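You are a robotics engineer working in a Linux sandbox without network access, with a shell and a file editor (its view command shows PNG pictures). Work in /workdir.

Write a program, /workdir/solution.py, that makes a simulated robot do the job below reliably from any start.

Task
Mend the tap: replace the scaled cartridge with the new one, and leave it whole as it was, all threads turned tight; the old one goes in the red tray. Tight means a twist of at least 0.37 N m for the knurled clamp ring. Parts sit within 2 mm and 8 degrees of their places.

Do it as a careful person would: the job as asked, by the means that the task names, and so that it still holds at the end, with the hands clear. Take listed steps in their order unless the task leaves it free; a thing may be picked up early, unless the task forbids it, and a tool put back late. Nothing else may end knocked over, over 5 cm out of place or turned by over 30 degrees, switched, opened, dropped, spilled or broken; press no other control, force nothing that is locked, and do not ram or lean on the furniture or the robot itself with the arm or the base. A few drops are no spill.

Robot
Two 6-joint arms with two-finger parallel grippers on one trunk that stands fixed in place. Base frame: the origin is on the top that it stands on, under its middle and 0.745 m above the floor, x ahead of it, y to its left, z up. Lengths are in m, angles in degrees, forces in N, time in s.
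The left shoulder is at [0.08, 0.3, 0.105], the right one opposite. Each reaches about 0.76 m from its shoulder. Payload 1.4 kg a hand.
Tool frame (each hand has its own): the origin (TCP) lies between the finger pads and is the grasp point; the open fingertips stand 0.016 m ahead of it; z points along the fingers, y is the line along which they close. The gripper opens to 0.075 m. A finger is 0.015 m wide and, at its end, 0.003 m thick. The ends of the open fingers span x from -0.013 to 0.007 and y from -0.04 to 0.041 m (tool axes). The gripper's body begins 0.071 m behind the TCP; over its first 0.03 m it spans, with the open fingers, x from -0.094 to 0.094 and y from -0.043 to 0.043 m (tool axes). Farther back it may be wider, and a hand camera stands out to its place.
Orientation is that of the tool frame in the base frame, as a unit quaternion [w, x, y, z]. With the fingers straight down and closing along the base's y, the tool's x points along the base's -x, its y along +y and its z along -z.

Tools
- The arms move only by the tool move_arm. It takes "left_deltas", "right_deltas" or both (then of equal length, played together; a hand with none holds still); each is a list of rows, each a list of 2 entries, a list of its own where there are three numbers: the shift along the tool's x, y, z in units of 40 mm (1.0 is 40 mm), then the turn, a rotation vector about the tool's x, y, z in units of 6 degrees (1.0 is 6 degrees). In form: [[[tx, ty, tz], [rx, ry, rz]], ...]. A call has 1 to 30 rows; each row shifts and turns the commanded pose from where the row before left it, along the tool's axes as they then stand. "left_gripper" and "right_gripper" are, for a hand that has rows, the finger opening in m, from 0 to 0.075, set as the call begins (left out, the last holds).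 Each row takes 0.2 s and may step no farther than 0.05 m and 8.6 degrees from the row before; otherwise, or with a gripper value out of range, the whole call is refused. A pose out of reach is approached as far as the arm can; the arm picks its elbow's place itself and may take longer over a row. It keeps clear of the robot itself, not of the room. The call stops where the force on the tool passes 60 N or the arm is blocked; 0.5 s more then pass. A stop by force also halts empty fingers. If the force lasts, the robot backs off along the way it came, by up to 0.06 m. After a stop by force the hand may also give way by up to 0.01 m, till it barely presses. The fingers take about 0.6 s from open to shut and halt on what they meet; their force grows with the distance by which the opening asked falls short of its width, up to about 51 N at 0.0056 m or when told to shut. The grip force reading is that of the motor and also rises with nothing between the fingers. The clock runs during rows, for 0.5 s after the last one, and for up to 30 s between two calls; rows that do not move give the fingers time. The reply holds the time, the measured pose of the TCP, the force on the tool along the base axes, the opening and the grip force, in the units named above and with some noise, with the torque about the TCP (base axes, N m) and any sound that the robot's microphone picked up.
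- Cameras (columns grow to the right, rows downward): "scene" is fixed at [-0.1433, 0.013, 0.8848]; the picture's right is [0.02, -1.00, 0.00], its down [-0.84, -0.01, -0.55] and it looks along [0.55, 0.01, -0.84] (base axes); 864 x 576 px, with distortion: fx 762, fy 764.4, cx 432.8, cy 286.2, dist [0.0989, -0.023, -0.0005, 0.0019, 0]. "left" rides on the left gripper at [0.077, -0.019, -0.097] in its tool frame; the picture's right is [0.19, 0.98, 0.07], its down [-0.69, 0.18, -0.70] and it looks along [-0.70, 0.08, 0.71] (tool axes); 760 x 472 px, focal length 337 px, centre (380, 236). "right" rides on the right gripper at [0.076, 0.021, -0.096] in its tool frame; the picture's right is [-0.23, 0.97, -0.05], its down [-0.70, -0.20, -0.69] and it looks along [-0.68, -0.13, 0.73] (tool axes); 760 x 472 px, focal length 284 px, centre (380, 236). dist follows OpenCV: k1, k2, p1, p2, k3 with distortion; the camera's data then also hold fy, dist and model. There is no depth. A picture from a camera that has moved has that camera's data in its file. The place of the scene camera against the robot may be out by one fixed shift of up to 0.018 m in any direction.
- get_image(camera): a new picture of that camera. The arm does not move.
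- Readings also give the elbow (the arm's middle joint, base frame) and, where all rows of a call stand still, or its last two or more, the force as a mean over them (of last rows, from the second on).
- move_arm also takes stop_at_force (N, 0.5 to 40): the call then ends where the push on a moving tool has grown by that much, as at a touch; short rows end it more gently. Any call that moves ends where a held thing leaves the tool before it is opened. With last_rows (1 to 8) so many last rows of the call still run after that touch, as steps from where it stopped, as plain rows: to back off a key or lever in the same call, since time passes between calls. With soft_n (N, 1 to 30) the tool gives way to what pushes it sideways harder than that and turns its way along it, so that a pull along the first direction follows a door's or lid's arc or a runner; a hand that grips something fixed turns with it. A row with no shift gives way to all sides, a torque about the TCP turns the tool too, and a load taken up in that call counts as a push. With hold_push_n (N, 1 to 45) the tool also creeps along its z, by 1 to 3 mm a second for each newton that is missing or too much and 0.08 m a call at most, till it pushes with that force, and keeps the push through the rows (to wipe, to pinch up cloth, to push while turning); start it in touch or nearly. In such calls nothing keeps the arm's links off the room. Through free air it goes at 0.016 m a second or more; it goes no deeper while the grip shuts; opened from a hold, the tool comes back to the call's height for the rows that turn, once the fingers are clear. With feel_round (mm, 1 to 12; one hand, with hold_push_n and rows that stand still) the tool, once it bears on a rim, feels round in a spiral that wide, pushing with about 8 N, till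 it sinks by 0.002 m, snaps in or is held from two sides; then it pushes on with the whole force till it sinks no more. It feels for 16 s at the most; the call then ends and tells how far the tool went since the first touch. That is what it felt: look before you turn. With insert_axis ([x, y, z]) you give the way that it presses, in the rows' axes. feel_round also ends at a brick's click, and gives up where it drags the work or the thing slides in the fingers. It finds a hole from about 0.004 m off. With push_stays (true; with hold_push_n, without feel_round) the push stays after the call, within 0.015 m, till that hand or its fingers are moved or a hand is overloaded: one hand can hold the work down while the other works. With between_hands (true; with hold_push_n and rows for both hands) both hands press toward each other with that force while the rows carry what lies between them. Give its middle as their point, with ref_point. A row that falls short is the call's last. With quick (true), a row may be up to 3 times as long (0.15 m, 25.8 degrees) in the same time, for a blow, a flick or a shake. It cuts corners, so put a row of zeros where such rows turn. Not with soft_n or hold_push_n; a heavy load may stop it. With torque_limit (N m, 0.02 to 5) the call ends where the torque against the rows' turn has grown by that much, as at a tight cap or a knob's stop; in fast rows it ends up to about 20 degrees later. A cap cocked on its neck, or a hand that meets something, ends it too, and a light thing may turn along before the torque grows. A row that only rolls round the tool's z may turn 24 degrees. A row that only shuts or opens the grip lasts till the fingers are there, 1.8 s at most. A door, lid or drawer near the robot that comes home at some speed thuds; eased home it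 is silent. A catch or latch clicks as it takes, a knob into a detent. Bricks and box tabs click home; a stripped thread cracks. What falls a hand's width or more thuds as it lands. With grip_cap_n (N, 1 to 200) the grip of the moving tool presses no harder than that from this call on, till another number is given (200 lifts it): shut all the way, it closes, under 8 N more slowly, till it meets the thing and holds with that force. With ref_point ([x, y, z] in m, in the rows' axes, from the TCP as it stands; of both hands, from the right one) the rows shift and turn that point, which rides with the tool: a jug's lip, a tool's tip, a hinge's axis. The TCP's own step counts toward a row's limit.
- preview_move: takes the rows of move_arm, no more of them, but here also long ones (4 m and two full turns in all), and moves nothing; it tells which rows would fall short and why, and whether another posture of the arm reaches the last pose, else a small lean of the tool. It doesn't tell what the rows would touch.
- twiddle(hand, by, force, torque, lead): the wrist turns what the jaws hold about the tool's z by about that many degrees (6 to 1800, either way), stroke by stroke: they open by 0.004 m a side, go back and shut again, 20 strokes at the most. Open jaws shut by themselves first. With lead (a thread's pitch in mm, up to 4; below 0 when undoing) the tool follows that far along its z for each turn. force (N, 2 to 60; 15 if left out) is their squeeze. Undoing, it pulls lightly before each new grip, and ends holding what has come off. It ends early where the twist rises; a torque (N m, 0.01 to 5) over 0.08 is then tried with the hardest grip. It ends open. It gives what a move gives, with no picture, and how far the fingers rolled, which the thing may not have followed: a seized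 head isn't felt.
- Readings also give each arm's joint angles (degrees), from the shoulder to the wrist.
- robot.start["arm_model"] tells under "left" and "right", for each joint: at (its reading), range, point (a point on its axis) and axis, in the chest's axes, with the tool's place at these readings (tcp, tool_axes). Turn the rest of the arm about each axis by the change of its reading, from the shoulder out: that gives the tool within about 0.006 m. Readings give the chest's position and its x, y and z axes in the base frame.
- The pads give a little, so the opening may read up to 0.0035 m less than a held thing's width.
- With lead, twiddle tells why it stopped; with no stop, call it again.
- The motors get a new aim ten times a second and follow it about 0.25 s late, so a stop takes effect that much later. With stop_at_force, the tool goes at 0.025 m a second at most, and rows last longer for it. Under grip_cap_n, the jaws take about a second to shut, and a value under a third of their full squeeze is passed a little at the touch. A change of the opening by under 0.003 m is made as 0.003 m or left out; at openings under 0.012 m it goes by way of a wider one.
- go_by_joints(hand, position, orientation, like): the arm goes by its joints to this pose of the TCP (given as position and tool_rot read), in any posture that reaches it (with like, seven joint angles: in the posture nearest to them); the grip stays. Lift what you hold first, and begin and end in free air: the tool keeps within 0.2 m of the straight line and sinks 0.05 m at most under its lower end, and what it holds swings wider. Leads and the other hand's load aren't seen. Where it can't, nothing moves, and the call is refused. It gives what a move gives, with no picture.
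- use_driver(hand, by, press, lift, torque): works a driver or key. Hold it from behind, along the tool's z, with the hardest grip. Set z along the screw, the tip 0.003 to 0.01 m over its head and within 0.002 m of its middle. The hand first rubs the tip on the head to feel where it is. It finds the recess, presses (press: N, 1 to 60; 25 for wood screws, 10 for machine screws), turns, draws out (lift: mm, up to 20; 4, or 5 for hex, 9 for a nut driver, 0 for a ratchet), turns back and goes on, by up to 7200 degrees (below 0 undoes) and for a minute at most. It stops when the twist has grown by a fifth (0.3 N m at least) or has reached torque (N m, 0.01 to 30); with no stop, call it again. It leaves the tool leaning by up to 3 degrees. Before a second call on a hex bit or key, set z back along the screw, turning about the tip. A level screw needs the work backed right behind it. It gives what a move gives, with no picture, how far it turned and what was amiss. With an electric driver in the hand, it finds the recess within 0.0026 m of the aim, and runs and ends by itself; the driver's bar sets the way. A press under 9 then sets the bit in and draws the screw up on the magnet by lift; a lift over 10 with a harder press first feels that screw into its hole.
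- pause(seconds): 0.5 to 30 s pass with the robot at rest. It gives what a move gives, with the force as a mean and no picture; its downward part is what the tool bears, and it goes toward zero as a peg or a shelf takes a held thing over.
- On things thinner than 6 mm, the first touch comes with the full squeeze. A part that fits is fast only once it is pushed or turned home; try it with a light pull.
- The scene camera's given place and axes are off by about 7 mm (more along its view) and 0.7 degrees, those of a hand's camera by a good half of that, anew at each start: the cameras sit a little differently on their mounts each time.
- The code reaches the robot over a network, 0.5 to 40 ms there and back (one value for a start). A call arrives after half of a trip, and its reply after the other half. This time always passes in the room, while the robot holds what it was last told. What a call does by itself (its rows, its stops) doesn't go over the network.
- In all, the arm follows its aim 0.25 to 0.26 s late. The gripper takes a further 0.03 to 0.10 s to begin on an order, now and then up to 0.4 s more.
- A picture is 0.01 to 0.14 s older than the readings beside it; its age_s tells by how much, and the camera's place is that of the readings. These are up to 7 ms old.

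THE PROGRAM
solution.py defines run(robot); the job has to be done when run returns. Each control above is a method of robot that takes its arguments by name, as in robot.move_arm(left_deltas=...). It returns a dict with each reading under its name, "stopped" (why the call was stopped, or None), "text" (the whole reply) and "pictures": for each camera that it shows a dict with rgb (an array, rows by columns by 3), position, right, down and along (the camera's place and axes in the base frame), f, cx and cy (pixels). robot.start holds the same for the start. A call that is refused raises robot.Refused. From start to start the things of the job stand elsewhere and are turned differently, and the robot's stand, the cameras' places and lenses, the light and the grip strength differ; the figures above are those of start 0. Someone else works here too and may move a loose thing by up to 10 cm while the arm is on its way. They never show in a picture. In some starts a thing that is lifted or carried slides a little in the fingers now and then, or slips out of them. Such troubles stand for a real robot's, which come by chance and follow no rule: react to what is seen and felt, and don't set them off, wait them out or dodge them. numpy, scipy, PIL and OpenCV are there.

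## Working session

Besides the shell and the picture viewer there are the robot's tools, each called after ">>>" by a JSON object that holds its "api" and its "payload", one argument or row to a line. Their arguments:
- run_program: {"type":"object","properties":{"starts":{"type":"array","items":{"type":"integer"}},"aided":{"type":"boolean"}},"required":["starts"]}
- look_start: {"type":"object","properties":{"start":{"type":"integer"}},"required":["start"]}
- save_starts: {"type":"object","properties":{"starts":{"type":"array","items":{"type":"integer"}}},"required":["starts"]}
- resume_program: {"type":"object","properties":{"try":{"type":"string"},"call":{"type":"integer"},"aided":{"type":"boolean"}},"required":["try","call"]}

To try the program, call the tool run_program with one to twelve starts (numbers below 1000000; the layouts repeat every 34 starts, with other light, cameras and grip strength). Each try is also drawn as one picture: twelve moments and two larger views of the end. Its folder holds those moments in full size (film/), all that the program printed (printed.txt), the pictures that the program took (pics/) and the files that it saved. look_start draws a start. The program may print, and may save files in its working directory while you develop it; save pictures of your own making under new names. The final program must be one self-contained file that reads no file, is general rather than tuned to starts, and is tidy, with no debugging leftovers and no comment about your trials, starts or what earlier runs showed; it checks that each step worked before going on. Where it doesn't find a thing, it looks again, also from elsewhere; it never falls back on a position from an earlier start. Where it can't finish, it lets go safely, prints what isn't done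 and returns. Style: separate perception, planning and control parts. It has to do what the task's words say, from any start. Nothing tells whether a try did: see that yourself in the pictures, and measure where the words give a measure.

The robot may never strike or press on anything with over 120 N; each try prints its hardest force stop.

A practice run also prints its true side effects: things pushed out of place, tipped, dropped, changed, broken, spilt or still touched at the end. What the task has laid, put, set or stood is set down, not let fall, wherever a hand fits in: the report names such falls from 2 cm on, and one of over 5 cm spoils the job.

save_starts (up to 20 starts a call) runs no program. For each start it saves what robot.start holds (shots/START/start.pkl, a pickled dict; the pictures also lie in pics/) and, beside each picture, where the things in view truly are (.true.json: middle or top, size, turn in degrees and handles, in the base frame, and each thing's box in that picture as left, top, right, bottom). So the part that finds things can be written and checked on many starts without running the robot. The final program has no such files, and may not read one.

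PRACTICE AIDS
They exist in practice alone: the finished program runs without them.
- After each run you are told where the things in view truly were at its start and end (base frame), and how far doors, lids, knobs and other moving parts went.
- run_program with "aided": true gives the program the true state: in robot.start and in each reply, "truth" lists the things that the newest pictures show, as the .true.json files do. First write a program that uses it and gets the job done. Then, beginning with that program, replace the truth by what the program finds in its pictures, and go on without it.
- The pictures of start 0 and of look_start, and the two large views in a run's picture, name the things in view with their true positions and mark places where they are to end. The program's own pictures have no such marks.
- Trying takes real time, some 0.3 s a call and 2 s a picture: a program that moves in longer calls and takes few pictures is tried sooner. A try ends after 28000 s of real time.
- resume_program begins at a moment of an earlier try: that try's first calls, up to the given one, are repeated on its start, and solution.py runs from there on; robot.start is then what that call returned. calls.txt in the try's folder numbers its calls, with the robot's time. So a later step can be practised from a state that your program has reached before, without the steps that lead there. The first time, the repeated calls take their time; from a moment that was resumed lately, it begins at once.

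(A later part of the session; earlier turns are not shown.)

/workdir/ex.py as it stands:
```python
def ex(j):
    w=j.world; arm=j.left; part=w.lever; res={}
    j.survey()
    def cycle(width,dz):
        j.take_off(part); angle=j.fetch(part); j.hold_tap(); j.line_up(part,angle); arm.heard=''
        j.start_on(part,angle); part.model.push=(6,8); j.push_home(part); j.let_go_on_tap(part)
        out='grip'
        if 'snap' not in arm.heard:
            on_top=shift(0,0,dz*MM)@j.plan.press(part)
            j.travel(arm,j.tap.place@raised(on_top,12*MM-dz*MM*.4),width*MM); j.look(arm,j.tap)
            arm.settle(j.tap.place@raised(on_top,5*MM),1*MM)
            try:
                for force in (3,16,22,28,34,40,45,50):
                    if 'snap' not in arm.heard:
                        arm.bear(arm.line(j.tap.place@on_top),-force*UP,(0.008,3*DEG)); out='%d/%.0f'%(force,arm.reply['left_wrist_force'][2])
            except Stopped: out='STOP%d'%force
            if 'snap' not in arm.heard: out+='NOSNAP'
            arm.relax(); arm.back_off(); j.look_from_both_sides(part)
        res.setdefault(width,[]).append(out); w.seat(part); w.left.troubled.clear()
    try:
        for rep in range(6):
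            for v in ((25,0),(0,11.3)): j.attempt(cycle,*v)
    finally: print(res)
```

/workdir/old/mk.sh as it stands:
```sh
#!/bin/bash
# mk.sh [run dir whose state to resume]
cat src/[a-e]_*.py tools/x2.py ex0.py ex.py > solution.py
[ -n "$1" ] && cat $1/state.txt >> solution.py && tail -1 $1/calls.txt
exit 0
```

View /tmp/a.png

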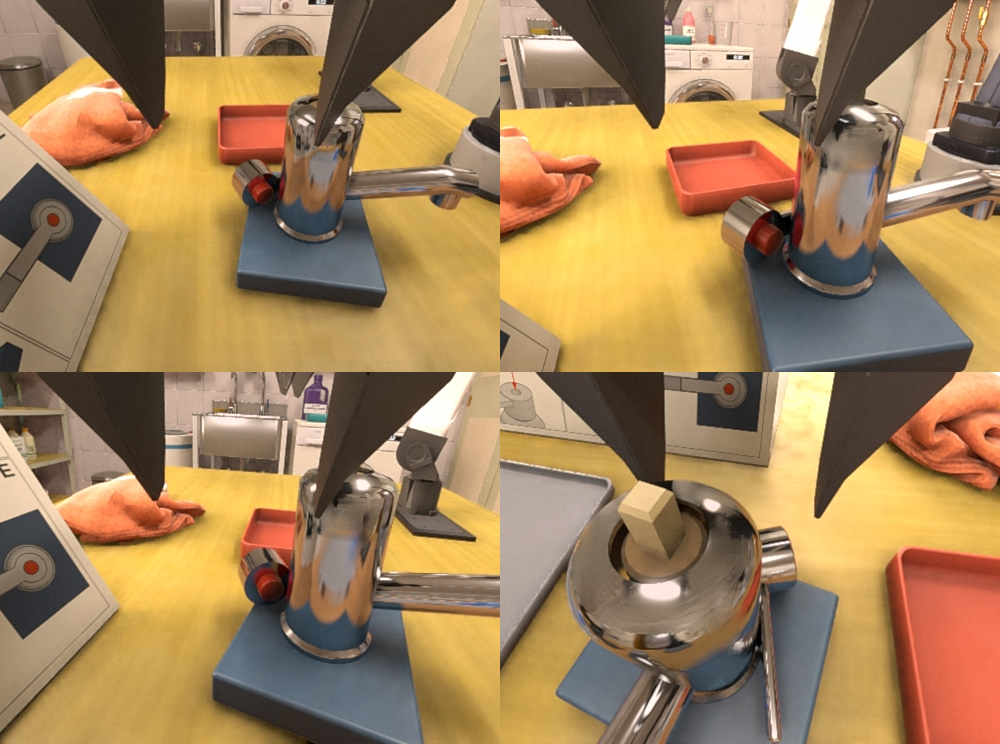

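```bash
cd /workdir && ls && cat mk.sh && wc -l src/*.py
```

```text
__pycache__
bak
ex.py
mk.sh
old
pics
runs
shots
solution.py
src
start0
tools
view
#!/bin/bash
# mk.sh            debug build      | mk.sh final
# mk.sh STATE.pkl SKIP [LAST] [FIRST-expr]   resume build
cd /workdir
if [ "$1" = final ]; then cat src/[a-j]_*.py > solution.py; python3 -m py_compile solution.py; exit; fi
cat src/[a-j]_*.py tools/snap.py tools/debug.py > solution.py; [ -n "$4" ] && cat ex.py >> solution.py
python3 - "$@" <<'P' >> solution.py
import sys,base64,zlib
a=sys.argv[1:]+['']*4
print('RESUME=%r'%(base64.b64encode(zlib.compress(open(a[0],'rb').read())).decode() if a[0] else None))
import os; print('DROPS=%s'%os.environ.get('DROPS'))
print('SKIP=%s; LAST=%s; FIRST=%r'%(a[1] or 0,a[2] or None,a[3]))
P
python3 -m py_compile solution.py
   127 src/a_geom.py
   165 src/b_shapes.py
   274 src/c_fit.py
   182 src/d_models.py
    98 src/e_arm.py
   226 src/f_belief.py
   235 src/g_eyes.py
   321 src/h_plan.py
   187 src/i_control.py
   656 src/j_job.py
  2471 total
```

```bash
cd /workdir && cat src/h_plan.py
```

```text
# ======================================================================================
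# Planning: where to grip, to look and to put things down, and how to get there
# ======================================================================================

def raised(T, height):
    return shift(z=height) @ T


def drawn(T, height, back=0.0):
    """A tool pose drawn out of a grip: upward in the plane of the fingers, and back toward the camera's side."""
    T = np.array(T)
    upward = unit(UP - T[..., :3, 1] * T[..., 2, 1:2])
    T[..., :3, 3] += upward * height + np.cross(upward, T[..., :3, 1]) * back
    return T


def lookout(grip):
    """From where the hand's camera sees what is to be gripped: above it, and the farther back the more it leans."""
    return drawn(grip, 45 * MM, np.clip(-66 * grip[..., 2, :1], 0, 25) * MM)


def grid(half, step):
    """Points on a level square around the origin."""
    marks = np.arange(-round(half / step), round(half / step) + 1) * step
    return np.array([(x, y, 0) for x in marks for y in marks], float)


def shortfall(value, wanted):
    """A cost that is one where the value is zero, and zero where it is as great as wanted."""
    return np.maximum(1 - value / wanted, 0) ** 2


class Unreachable(Trouble):
    """The arm cannot take a pose that is needed."""


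def cheapest(options, costs, purpose):
    best = int(np.argmin(costs))
    if not np.isfinite(costs[best]):
        raise Unreachable("no reachable pose to " + purpose)
    return options[best]


class Planner:
    LEAN = 22 * DEG  # the usual lean of the tool, at which the wedge of a finger points straight down
    UPRIGHT = 14 * DEG  # the greatest tilt at which a part is still taken by its proper grip
    TURNED = 2.0  # what it costs to put a round part back turned otherwise than it was

    def __init__(self, world):
        self.world = world

    def gap(self, points, ignore=()):
        """How far points are from the things that no hand holds."""
        gaps = MAST.distance(points)
        for hand in self.world.hands:
            gaps = np.minimum(gaps, FOOTPLATE.distance(points - hand.chain.foot))
        for thing in self.world.things:
            if self.world.known(thing) and thing not in ignore and thing.parent not in self.world.hands:
                for solid in thing.model.bulk:
                    gaps = np.minimum(gaps, solid.distance(apply(inverse(thing.place @ solid.frame), points)))
        return gaps

    def clearance(self, hand, joints, opening=None, ignore=(), travelling=False):
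        """How near an arm comes to anything in each posture. In travel its load and fingertips count in full."""
        held = self.world.held_by(hand)
        load = apply(held.pose, held.model.hull) if held and travelling else np.zeros((0, 3))
        middles, radii = hand.balls(joints, opening, load=load)
        trunk, wrist = len(hand.bulk.trunk), hand.bulk.first_of_hand - 2

        def between(first, first_radii, second, second_radii):
            return (length(first[:, :, None] - second[:, None]) - first_radii[:, None] - second_radii).min((1, 2))

        other_middles, other_radii = next(other for other in self.world.hands if other is not hand).balls()
        as_read = hand.balls(joints - hand.offsets, opening, load=load)[0]
        from_itself = between(as_read[:, :trunk], radii[:trunk], as_read[:, wrist:], radii[wrist:])
        above = middles[..., 2] - radii - self.world.table.position[2] - Tray.FLOOR
        return np.min([(self.gap(middles[:, trunk:], ignore) - radii[trunk:]).min(1),
                       above[:, trunk:][:, travelling | (radii[trunk:] > 5 * MM)].min(1),
                       between(middles[:, trunk:], radii[trunk:], other_middles[None], other_radii) - 12 * MM,
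                       2 * (from_itself - 11 * MM)], 0)

    def is_hemmed_in(self, hand):
        return self.clearance(hand, hand.joints[None], travelling=True)[0] < 15 * MM

    def cost(self, hand, targets, opening=None, ignore=(), graze=0.0):
        """How awkward each tool pose is; infinite where it cannot be taken, even by grazing things so deep."""
        joints, short = hand.readings_for(targets)
        margin = np.minimum(hand.chain.margin(joints), (joints[:, 2] - hand.chain.low[2]) / 3 - 3 * DEG)
        costs = np.full(len(joints), np.inf)
        fine = np.flatnonzero((short < 0.3 * MM) & (margin > 2 * DEG))
        if len(fine):
            clearance = self.clearance(hand, joints[fine], opening, ignore)
            overlap = np.maximum(2 * MM - clearance, 0)
            costs[fine] = (2 * shortfall(margin[fine], 10 * DEG) + 0.2 * joints[fine, 5] ** 2
                           + sum(3 * shortfall(length(joints[fine] - bad), 50 * DEG) for bad in hand.troubled)
                           + np.where(overlap <= graze, 4 * shortfall(clearance, 25 * MM) + overlap / MM, np.inf))
        return costs.reshape(np.shape(targets)[:-2])

    def route(self, hand, target, opening=None):
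        """Joint readings along a clear way to a tool pose."""
        (goal,), (short,) = hand.readings_for(target)
        if short > 1 * MM or hand.chain.margin(goal) < 0:
            raise Unreachable("a pose is out of reach")

        def detour(joints, height, inward):
            T = hand.chain.forward(joints)
            away = (T[:3, 3] - hand.chain.foot) * [1, 1, 0]
            T = pose(UP * height + unit(away) * np.clip(0.27 - length(away), -inward, inward)) @ T
            return hand.chain.solve(T, joints, 2 * DEG, 0.03)[0][0] if height or inward else joints

        def rated(corners):
            way = np.vstack([np.linspace(a, b, int(np.abs(b - a).max() / (4 * DEG)) + 2)
                             for a, b in zip(corners, corners[1:])])
            gone = np.r_[0, np.cumsum(np.abs(np.diff(way, axis=0)) @ [0.3, 0.2, 0.2, 0.1, 0.1, 0.08])]
            clearance = self.clearance(hand, way, opening, travelling=True)
            wanted = np.min([clearance[0] + 0.15 * gone, clearance[-1] + 0.15 * (gone[-1] - gone), 0 * gone + 0.028], 0)
            return np.max(wanted - clearance), gone[-1], way

        heights = (0, 0.04, 0.09, 0.15)
        ways = [rated([hand.joints, goal])]
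        for first, last, inward in sorted(itertools.product(heights, heights, (0, 0.1)), key=sum)[1:]:
            if ways[-1][0] < 4 * MM:
                break
            ways.append(rated([hand.joints, detour(hand.joints, first, inward), detour(goal, last, inward), goal]))
        return min(ways, key=lambda way: max(way[0], 4 * MM) + 0.01 * way[1])[2]

    def rest(self, hand, outward=20 * DEG):
        """A raised pose, turned away from the other arm."""
        direction = outward * np.sign(hand.chain.foot[1])
        return pose(hand.chain.foot) @ turn(z=direction) @ shift(0.25, 0, 0.2) @ leaning(0, self.LEAN)

    def viewpoint(self, hand, point, distance, leans=(0, 12, 24), ignore=(), rate=lambda rays: 0.0):
        """A tool pose whose camera sees a point past the fingertips. rate gives a cost for each line of sight."""
        ray = np.array([-np.sin(22 * DEG), 0, np.cos(22 * DEG)])
        choices = np.array(list(itertools.product(range(0, 360, 15), leans, (1, 0.8, 1.4)))) * [DEG, DEG, 1]
        options = np.array([pose(point) @ leaning(angle, lean) @ pose(-hand.camera.pose[:3, 3] - share * distance * ray)
                            for angle, lean, share in choices])
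        rays = options[:, :3, :3] @ ray
        sights = point - rays[:, None] * np.linspace(0.03, distance, 10)[:, None]
        blocked = np.clip(1 - self.gap(sights, ignore).min(1) / 0.02, 0, 2)
        costs = self.cost(hand, options, OPEN) + 3 * blocked + rate(rays) + 20 * (choices[:, 2] - 1) ** 2
        return cheapest(options, costs + 15 * shortfall(options[:, 2, 3], 0.09), "look from")

    def close_up(self, hand, thing, earlier):
        """A viewpoint near a thing, unlike the earlier lines of sight. A round part shows best along its axis."""
        def rate(rays):
            return (sum(6 * np.exp(-6 * length(rays - ray) ** 2) for ray in earlier)
                    + (not thing.model.period) * 8 * shortfall(np.abs(rays @ thing.place[:3, 2]), 0.8))

        return self.viewpoint(hand, thing.middle, 0.14 + 2.5 * thing.model.size, (0, 12, 24, 36),
                              self.world.members(thing), rate)

    def hold(self, hand):
        """Where the shut fingers press on the tap's plate, rolled so that the hand stays low."""
        tap = self.world.tap
        outward = bearing(tap.position - hand.chain.foot)
        other = bearing(tap.position - self.world.left.chain.foot)
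        choices = np.array(list(itertools.product(range(-40, 41, 10), (46, 52), (90, -90)))) * DEG
        options = [pose(tap.position + UP * PLATE_TOP) @ turn(z=outward + aside) @ shift(-41 * MM) @ leaning(0, lean)
                   @ turn(z=roll) @ inverse(FINGERTIP) for aside, lean, roll in choices]
        costs = self.cost(hand, [T @ shift(z=-25 * MM) for T in options], 0.0)
        costs += self.cost(hand, options, 0.0, self.world.members(tap)) + 2 * np.cos(outward + choices[:, 0] - other)
        costs += 3 * choices[:, 0] ** 2 - 4 * choices[:, 1] - 0.3 * choices[:, 2]
        return cheapest(options, costs, "hold the tap")

    def on_tap(self):
        return [thing for thing in self.world.things if self.world.tap in (thing, thing.parent)]

    def cost_on_tap(self, part, grips):
        """What it costs the left hand to slide a part on or off the tap with each of the grips."""
        seated = self.world.tap.place @ shift(z=part.model.seat) @ np.array(grips)
        costs = sum(self.cost(self.world.left, shift(z=height) @ seated, part.model.width + 0.02, self.on_tap())
                    for height in (0, part.model.lift + 15 * MM))
        return np.where((seated[..., 2, 0] < -0.15) & (seated[..., 2, 2] < -0.7), costs, np.inf)

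    def cost_to_pick(self, hand, part, grips, width=None):
        targets = part.place @ np.array(grips)
        ignore = self.on_tap() if part.parent is self.world.tap else [part]
        opening, graze = min((width or part.model.width) + 0.02, OPEN), 7 * MM * bool(width)
        return (self.cost(hand, targets, opening, ignore, graze)
                + 0.5 * self.cost(hand, lookout(targets), OPEN, ignore))

    def grips(self, part):
        """The grips of a part by lean and direction, as they are taken and as they end up, and a cost for each."""
        model, leans = part.model, np.array([-26, -14, -2, 6, 14, 22, 30, 39]) * DEG
        taken, final = (np.array([[model.grip(direction, lean) for direction in directions] for lean in leans])
                        for directions in (model.directions, model.squared(model.directions)))
        askew = np.abs(model.directions - model.squared(model.directions))
        return taken, final, 6 * (leans[:, None] - self.LEAN) ** 2 + askew * (200 if part.seated else 12)

    def can_pick(self, hand, part):
        """Whether a part stands so that the hand can take it by its proper grip."""
        return tilt(part.place) < self.UPRIGHT and np.isfinite(self.cost_to_pick(hand, part, self.grips(part)[0])).any()

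    def makeshift(self, hand, part):
        """A grip for a part that lies anyhow, with which it can best be turned upright: its cost, pose and width."""
        options, level = [(np.inf, None, None)], np.array([np.sin(6 * DEG), 0, np.cos(6 * DEG)])
        for (grips, width), depth in itertools.product(part.model.makeshift, np.array([8, 5, 2, 0, -2]) * MM):
            tools = part.place @ grips @ shift(z=depth)
            corners = np.array([(x, y, 14, 1 / MM) for x in (-4, 7) for y in np.array([-1, 1]) * (width / MM / 2 + 13)])
            above = (tools @ corners.T * MM)[:, 2].min(1) - self.world.floor(part.middle)
            grips = (grips @ shift(z=depth))[(tools[:, 2, 2] < -0.7) & (tools[:, 2, 0] < 0.55) & (above > 3.5 * MM)]
            if len(grips):
                askew, tilted = (part.place @ grips)[:, 2, 1], np.arccos(np.clip(-grips[:, 2, :3] @ level, -1, 1))
                costs = (self.cost_to_pick(hand, part, grips, width) + 12 * askew ** 2 - 200 * depth
                         + 9 * np.maximum(tilted - 32 * DEG, 0))
                options.append((costs.min(), grips[costs.argmin()], width))
        return min(options, key=lambda option: option[0])

    def grip_anyhow(self, hand, part):
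        """Like the next two, this gives the tool's pose in the part's frame, and the width if the grip is makeshift."""
        cost, grip, width = self.makeshift(hand, part)
        return cheapest([(grip, width)], [cost], "grip the " + part.name)

    def grip_to_remove(self, hand, part):
        grips, _, costs = self.grips(part)
        costs = costs + self.cost_to_pick(hand, part, grips)
        if part.parent is self.world.tap:
            costs += self.cost_on_tap(part, grips)
        return cheapest(grips.reshape(-1, 4, 4), costs.ravel(), "grip the " + part.name), None

    def grip_to_fit(self, hand, part):
        """A grip for a standing part, if possible one with which it can go on the tap."""
        grips, final, costs = self.grips(part)
        later = self.cost_on_tap(part, final)
        if not part.model.period:
            later = np.minimum(later, later.min(1, keepdims=True) + self.TURNED)
        costs = costs + np.minimum(later, 10) + self.cost_to_pick(hand, part, grips)
        return cheapest(grips.reshape(-1, 4, 4), costs.ravel(), "grip the " + part.name), None

    def fitting_turn(self, part):
        """By how much a held part is best turned against the tap, or None if it cannot go on as it is held."""
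        angles = np.zeros(1) if part.model.period else part.model.directions
        costs = self.cost_on_tap(part, [turn(z=angle) @ inverse(part.pose) for angle in angles])
        costs += self.TURNED * (angles != 0)
        fits = np.isfinite(costs.min()) and part.parent is self.world.left and not part.makeshift
        return angles[np.argmin(costs)] if fits else None

    def press(self, part):
        """The left tool's pose on the tap with the fingertips on a part's crown, such that the wrist bears little."""
        hand, model, (height, width) = self.world.left, part.model, np.array(part.model.crown) * MM
        grips = [model.grip(angle * DEG, lean * DEG) for angle in range(0, 360, 10) for lean in (16, 22, 28, 36)]
        options = drawn(grips, model.seat + height - model.tips + 4 * MM, -3 * MM)
        targets = raised(self.world.tap.place @ options, 12 * MM)
        levers = hand.chain.slopes(hand.readings_for(targets)[0])[1][:, 2, 3:]
        costs = self.cost(hand, targets, width, self.on_tap()) + 50 * length(levers)
        return cheapest(options, costs, "press on the " + part.name)

    def stroke(self, longest=170 * DEG):
        """The lean, and the lowest and highest direction, between which the left hand can turn the ring."""
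        ring, hand, step = self.world.ring, self.world.left, 5 * DEG
        ahead = bearing(-apply(inverse(self.world.tap.place), hand.chain.foot))
        angles = ahead + np.arange(-19, 20) * step
        options = []
        for lean in (16 * DEG, self.LEAN, 28 * DEG):
            grips = np.array([ring.model.grip(angle, lean) for angle in angles])
            costs = self.cost(hand, self.world.tap.place @ shift(z=ring.model.seat + 10 * MM) @ grips, OPEN,
                              self.on_tap())
            for first, last in itertools.combinations(range(len(angles)), 2):
                if 5 <= last - first <= round(longest / step):
                    options.append((costs[first:last + 1].max() - 0.12 * (last - first) + abs(lean - 18 * DEG),
                                    lean, angles[first], angles[last]))
        return cheapest(options, [option[0] for option in options], "turn the ring")[1:]

    def crowding(self, part, points, rim=0.0):
        """What it costs that sets of a part's points come near other things, or near the wall of a tray."""
        room = self.gap(points, [part]).min(1) - rim
        elbow_room = self.gap(points, [part, self.world.grey_tray, self.world.red_tray]).min(1) - rim
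        return np.where(room > 7 * MM, 2 * shortfall(room, 25 * MM) + 4 * shortfall(elbow_room, 70 * MM), np.inf)

    def attitudes(self, part):
        """How a held part may be put down, best first: upright, so that it rights itself, or on its side."""
        axis = np.array(part.model.roll_axis or part.pose[1, :3] * [1, 1, 0], float)
        axis = unit(axis) * (1 if np.cross(UP, part.pose[2, :3]) @ axis > 0 else -1)
        angles = [*np.arange(0, part.model.righting + DEG, 10 * DEG), *np.arange(90, 126, 7) * DEG]
        return [turn(*axis * angle) for angle in angles[:None if part.makeshift else 1]]

    def spots(self, hand, part, positions, position_costs):
        """Poses of a held part at the given positions, and what each costs."""
        positions = np.c_[positions[:, :2], self.world.floor(positions)]
        hull, grip = part.model.hull, inverse(part.pose)
        position_costs = position_costs + self.crowding(part, positions[:, None] + [UP * 5 * MM, UP * 60 * MM],
                                                        length(hull[hull[:, 2] < 5 * MM, :2]).max())
        chosen, result = np.argsort(position_costs)[:80:3 if part.makeshift else 1], []
        for attitude in self.attitudes(part):
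            lift = raised(attitude, -part.model.lowest(attitude))
            places = np.array([pose(position) @ turn(z=angle) @ lift
                               for position in positions[chosen] for angle in np.arange(18) * 20 * DEG])
            costs = (np.repeat(position_costs[chosen], 18) + 5 * tilt(attitude)
                     + self.cost(hand, places @ grip, min(part.width + 0.025, OPEN), [part]))
            best = np.argsort(costs)[:300]
            places, costs = places[best], costs[best]
            costs += self.crowding(part, np.array([apply(T, hull) for T in places]))
            costs += 0.3 * sum(self.cost(hand, above, OPEN, [part])
                               for above in (raised(places @ grip, 45 * MM), lookout(places @ grip)))
            result.append((places, costs))
        return map(np.concatenate, zip(*result))

    def tray_spot(self, hand, part, holding_joints):
        """Where in the red tray to stand a held part, clear of the arm that holds the tap; None if out of reach."""
        tray, (middles, radii) = self.world.red_tray, self.world.right.balls(holding_joints, 0.0)
        positions = apply(tray.place, grid(33 * MM, 11 * MM))
        room = (length(positions[:, None] + UP * part.model.tips - middles) - radii).min(1)
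        costs = 10 * length(positions - tray.position) + 9 * shortfall(room, 0.06)
        places, costs = self.spots(hand, part, positions, costs)
        return places[np.argmin(costs)] if np.isfinite(costs.min()) else None

    def parking(self, hand, part, taker):
        """Where to stand a held part until a hand takes it again: between the things, where there is surely table."""
        world, tray, foot = self.world, self.world.grey_tray, taker.chain.foot
        corners = np.vstack([apply(tray.place, grid(1, 1) * [*tray.model.half, 0]),
                             apply(world.tap.place, grid(55 * MM, 55 * MM)), world.left.chain.foot, np.zeros(3)])
        sides, positions = ConvexHull(corners[:, :2]).equations, apply(tray.place, grid(0.48, 16 * MM))
        positions = positions[(positions[:, :2] @ sides[:, :2].T + sides[:, 2]).max(1) < 0]
        costs = sum(7 * np.log(length((positions - user.chain.foot)[:, :2]) / 0.29) ** 2 for user in (hand, taker))
        places, costs = self.spots(hand, part, positions, costs + (world.inside(tray, positions) < 0))
        as_on_tap = heading(world.tap.place) - bearing(world.tap.position - foot) + bearing(places[:, :3, 3] - foot)
        costs -= (1.5 if part.model.period else 0.5) * np.cos(bearing(places[:, :3, 0]) - as_on_tap)
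        return cheapest(places, costs, "put the " + part.name + " down")
```

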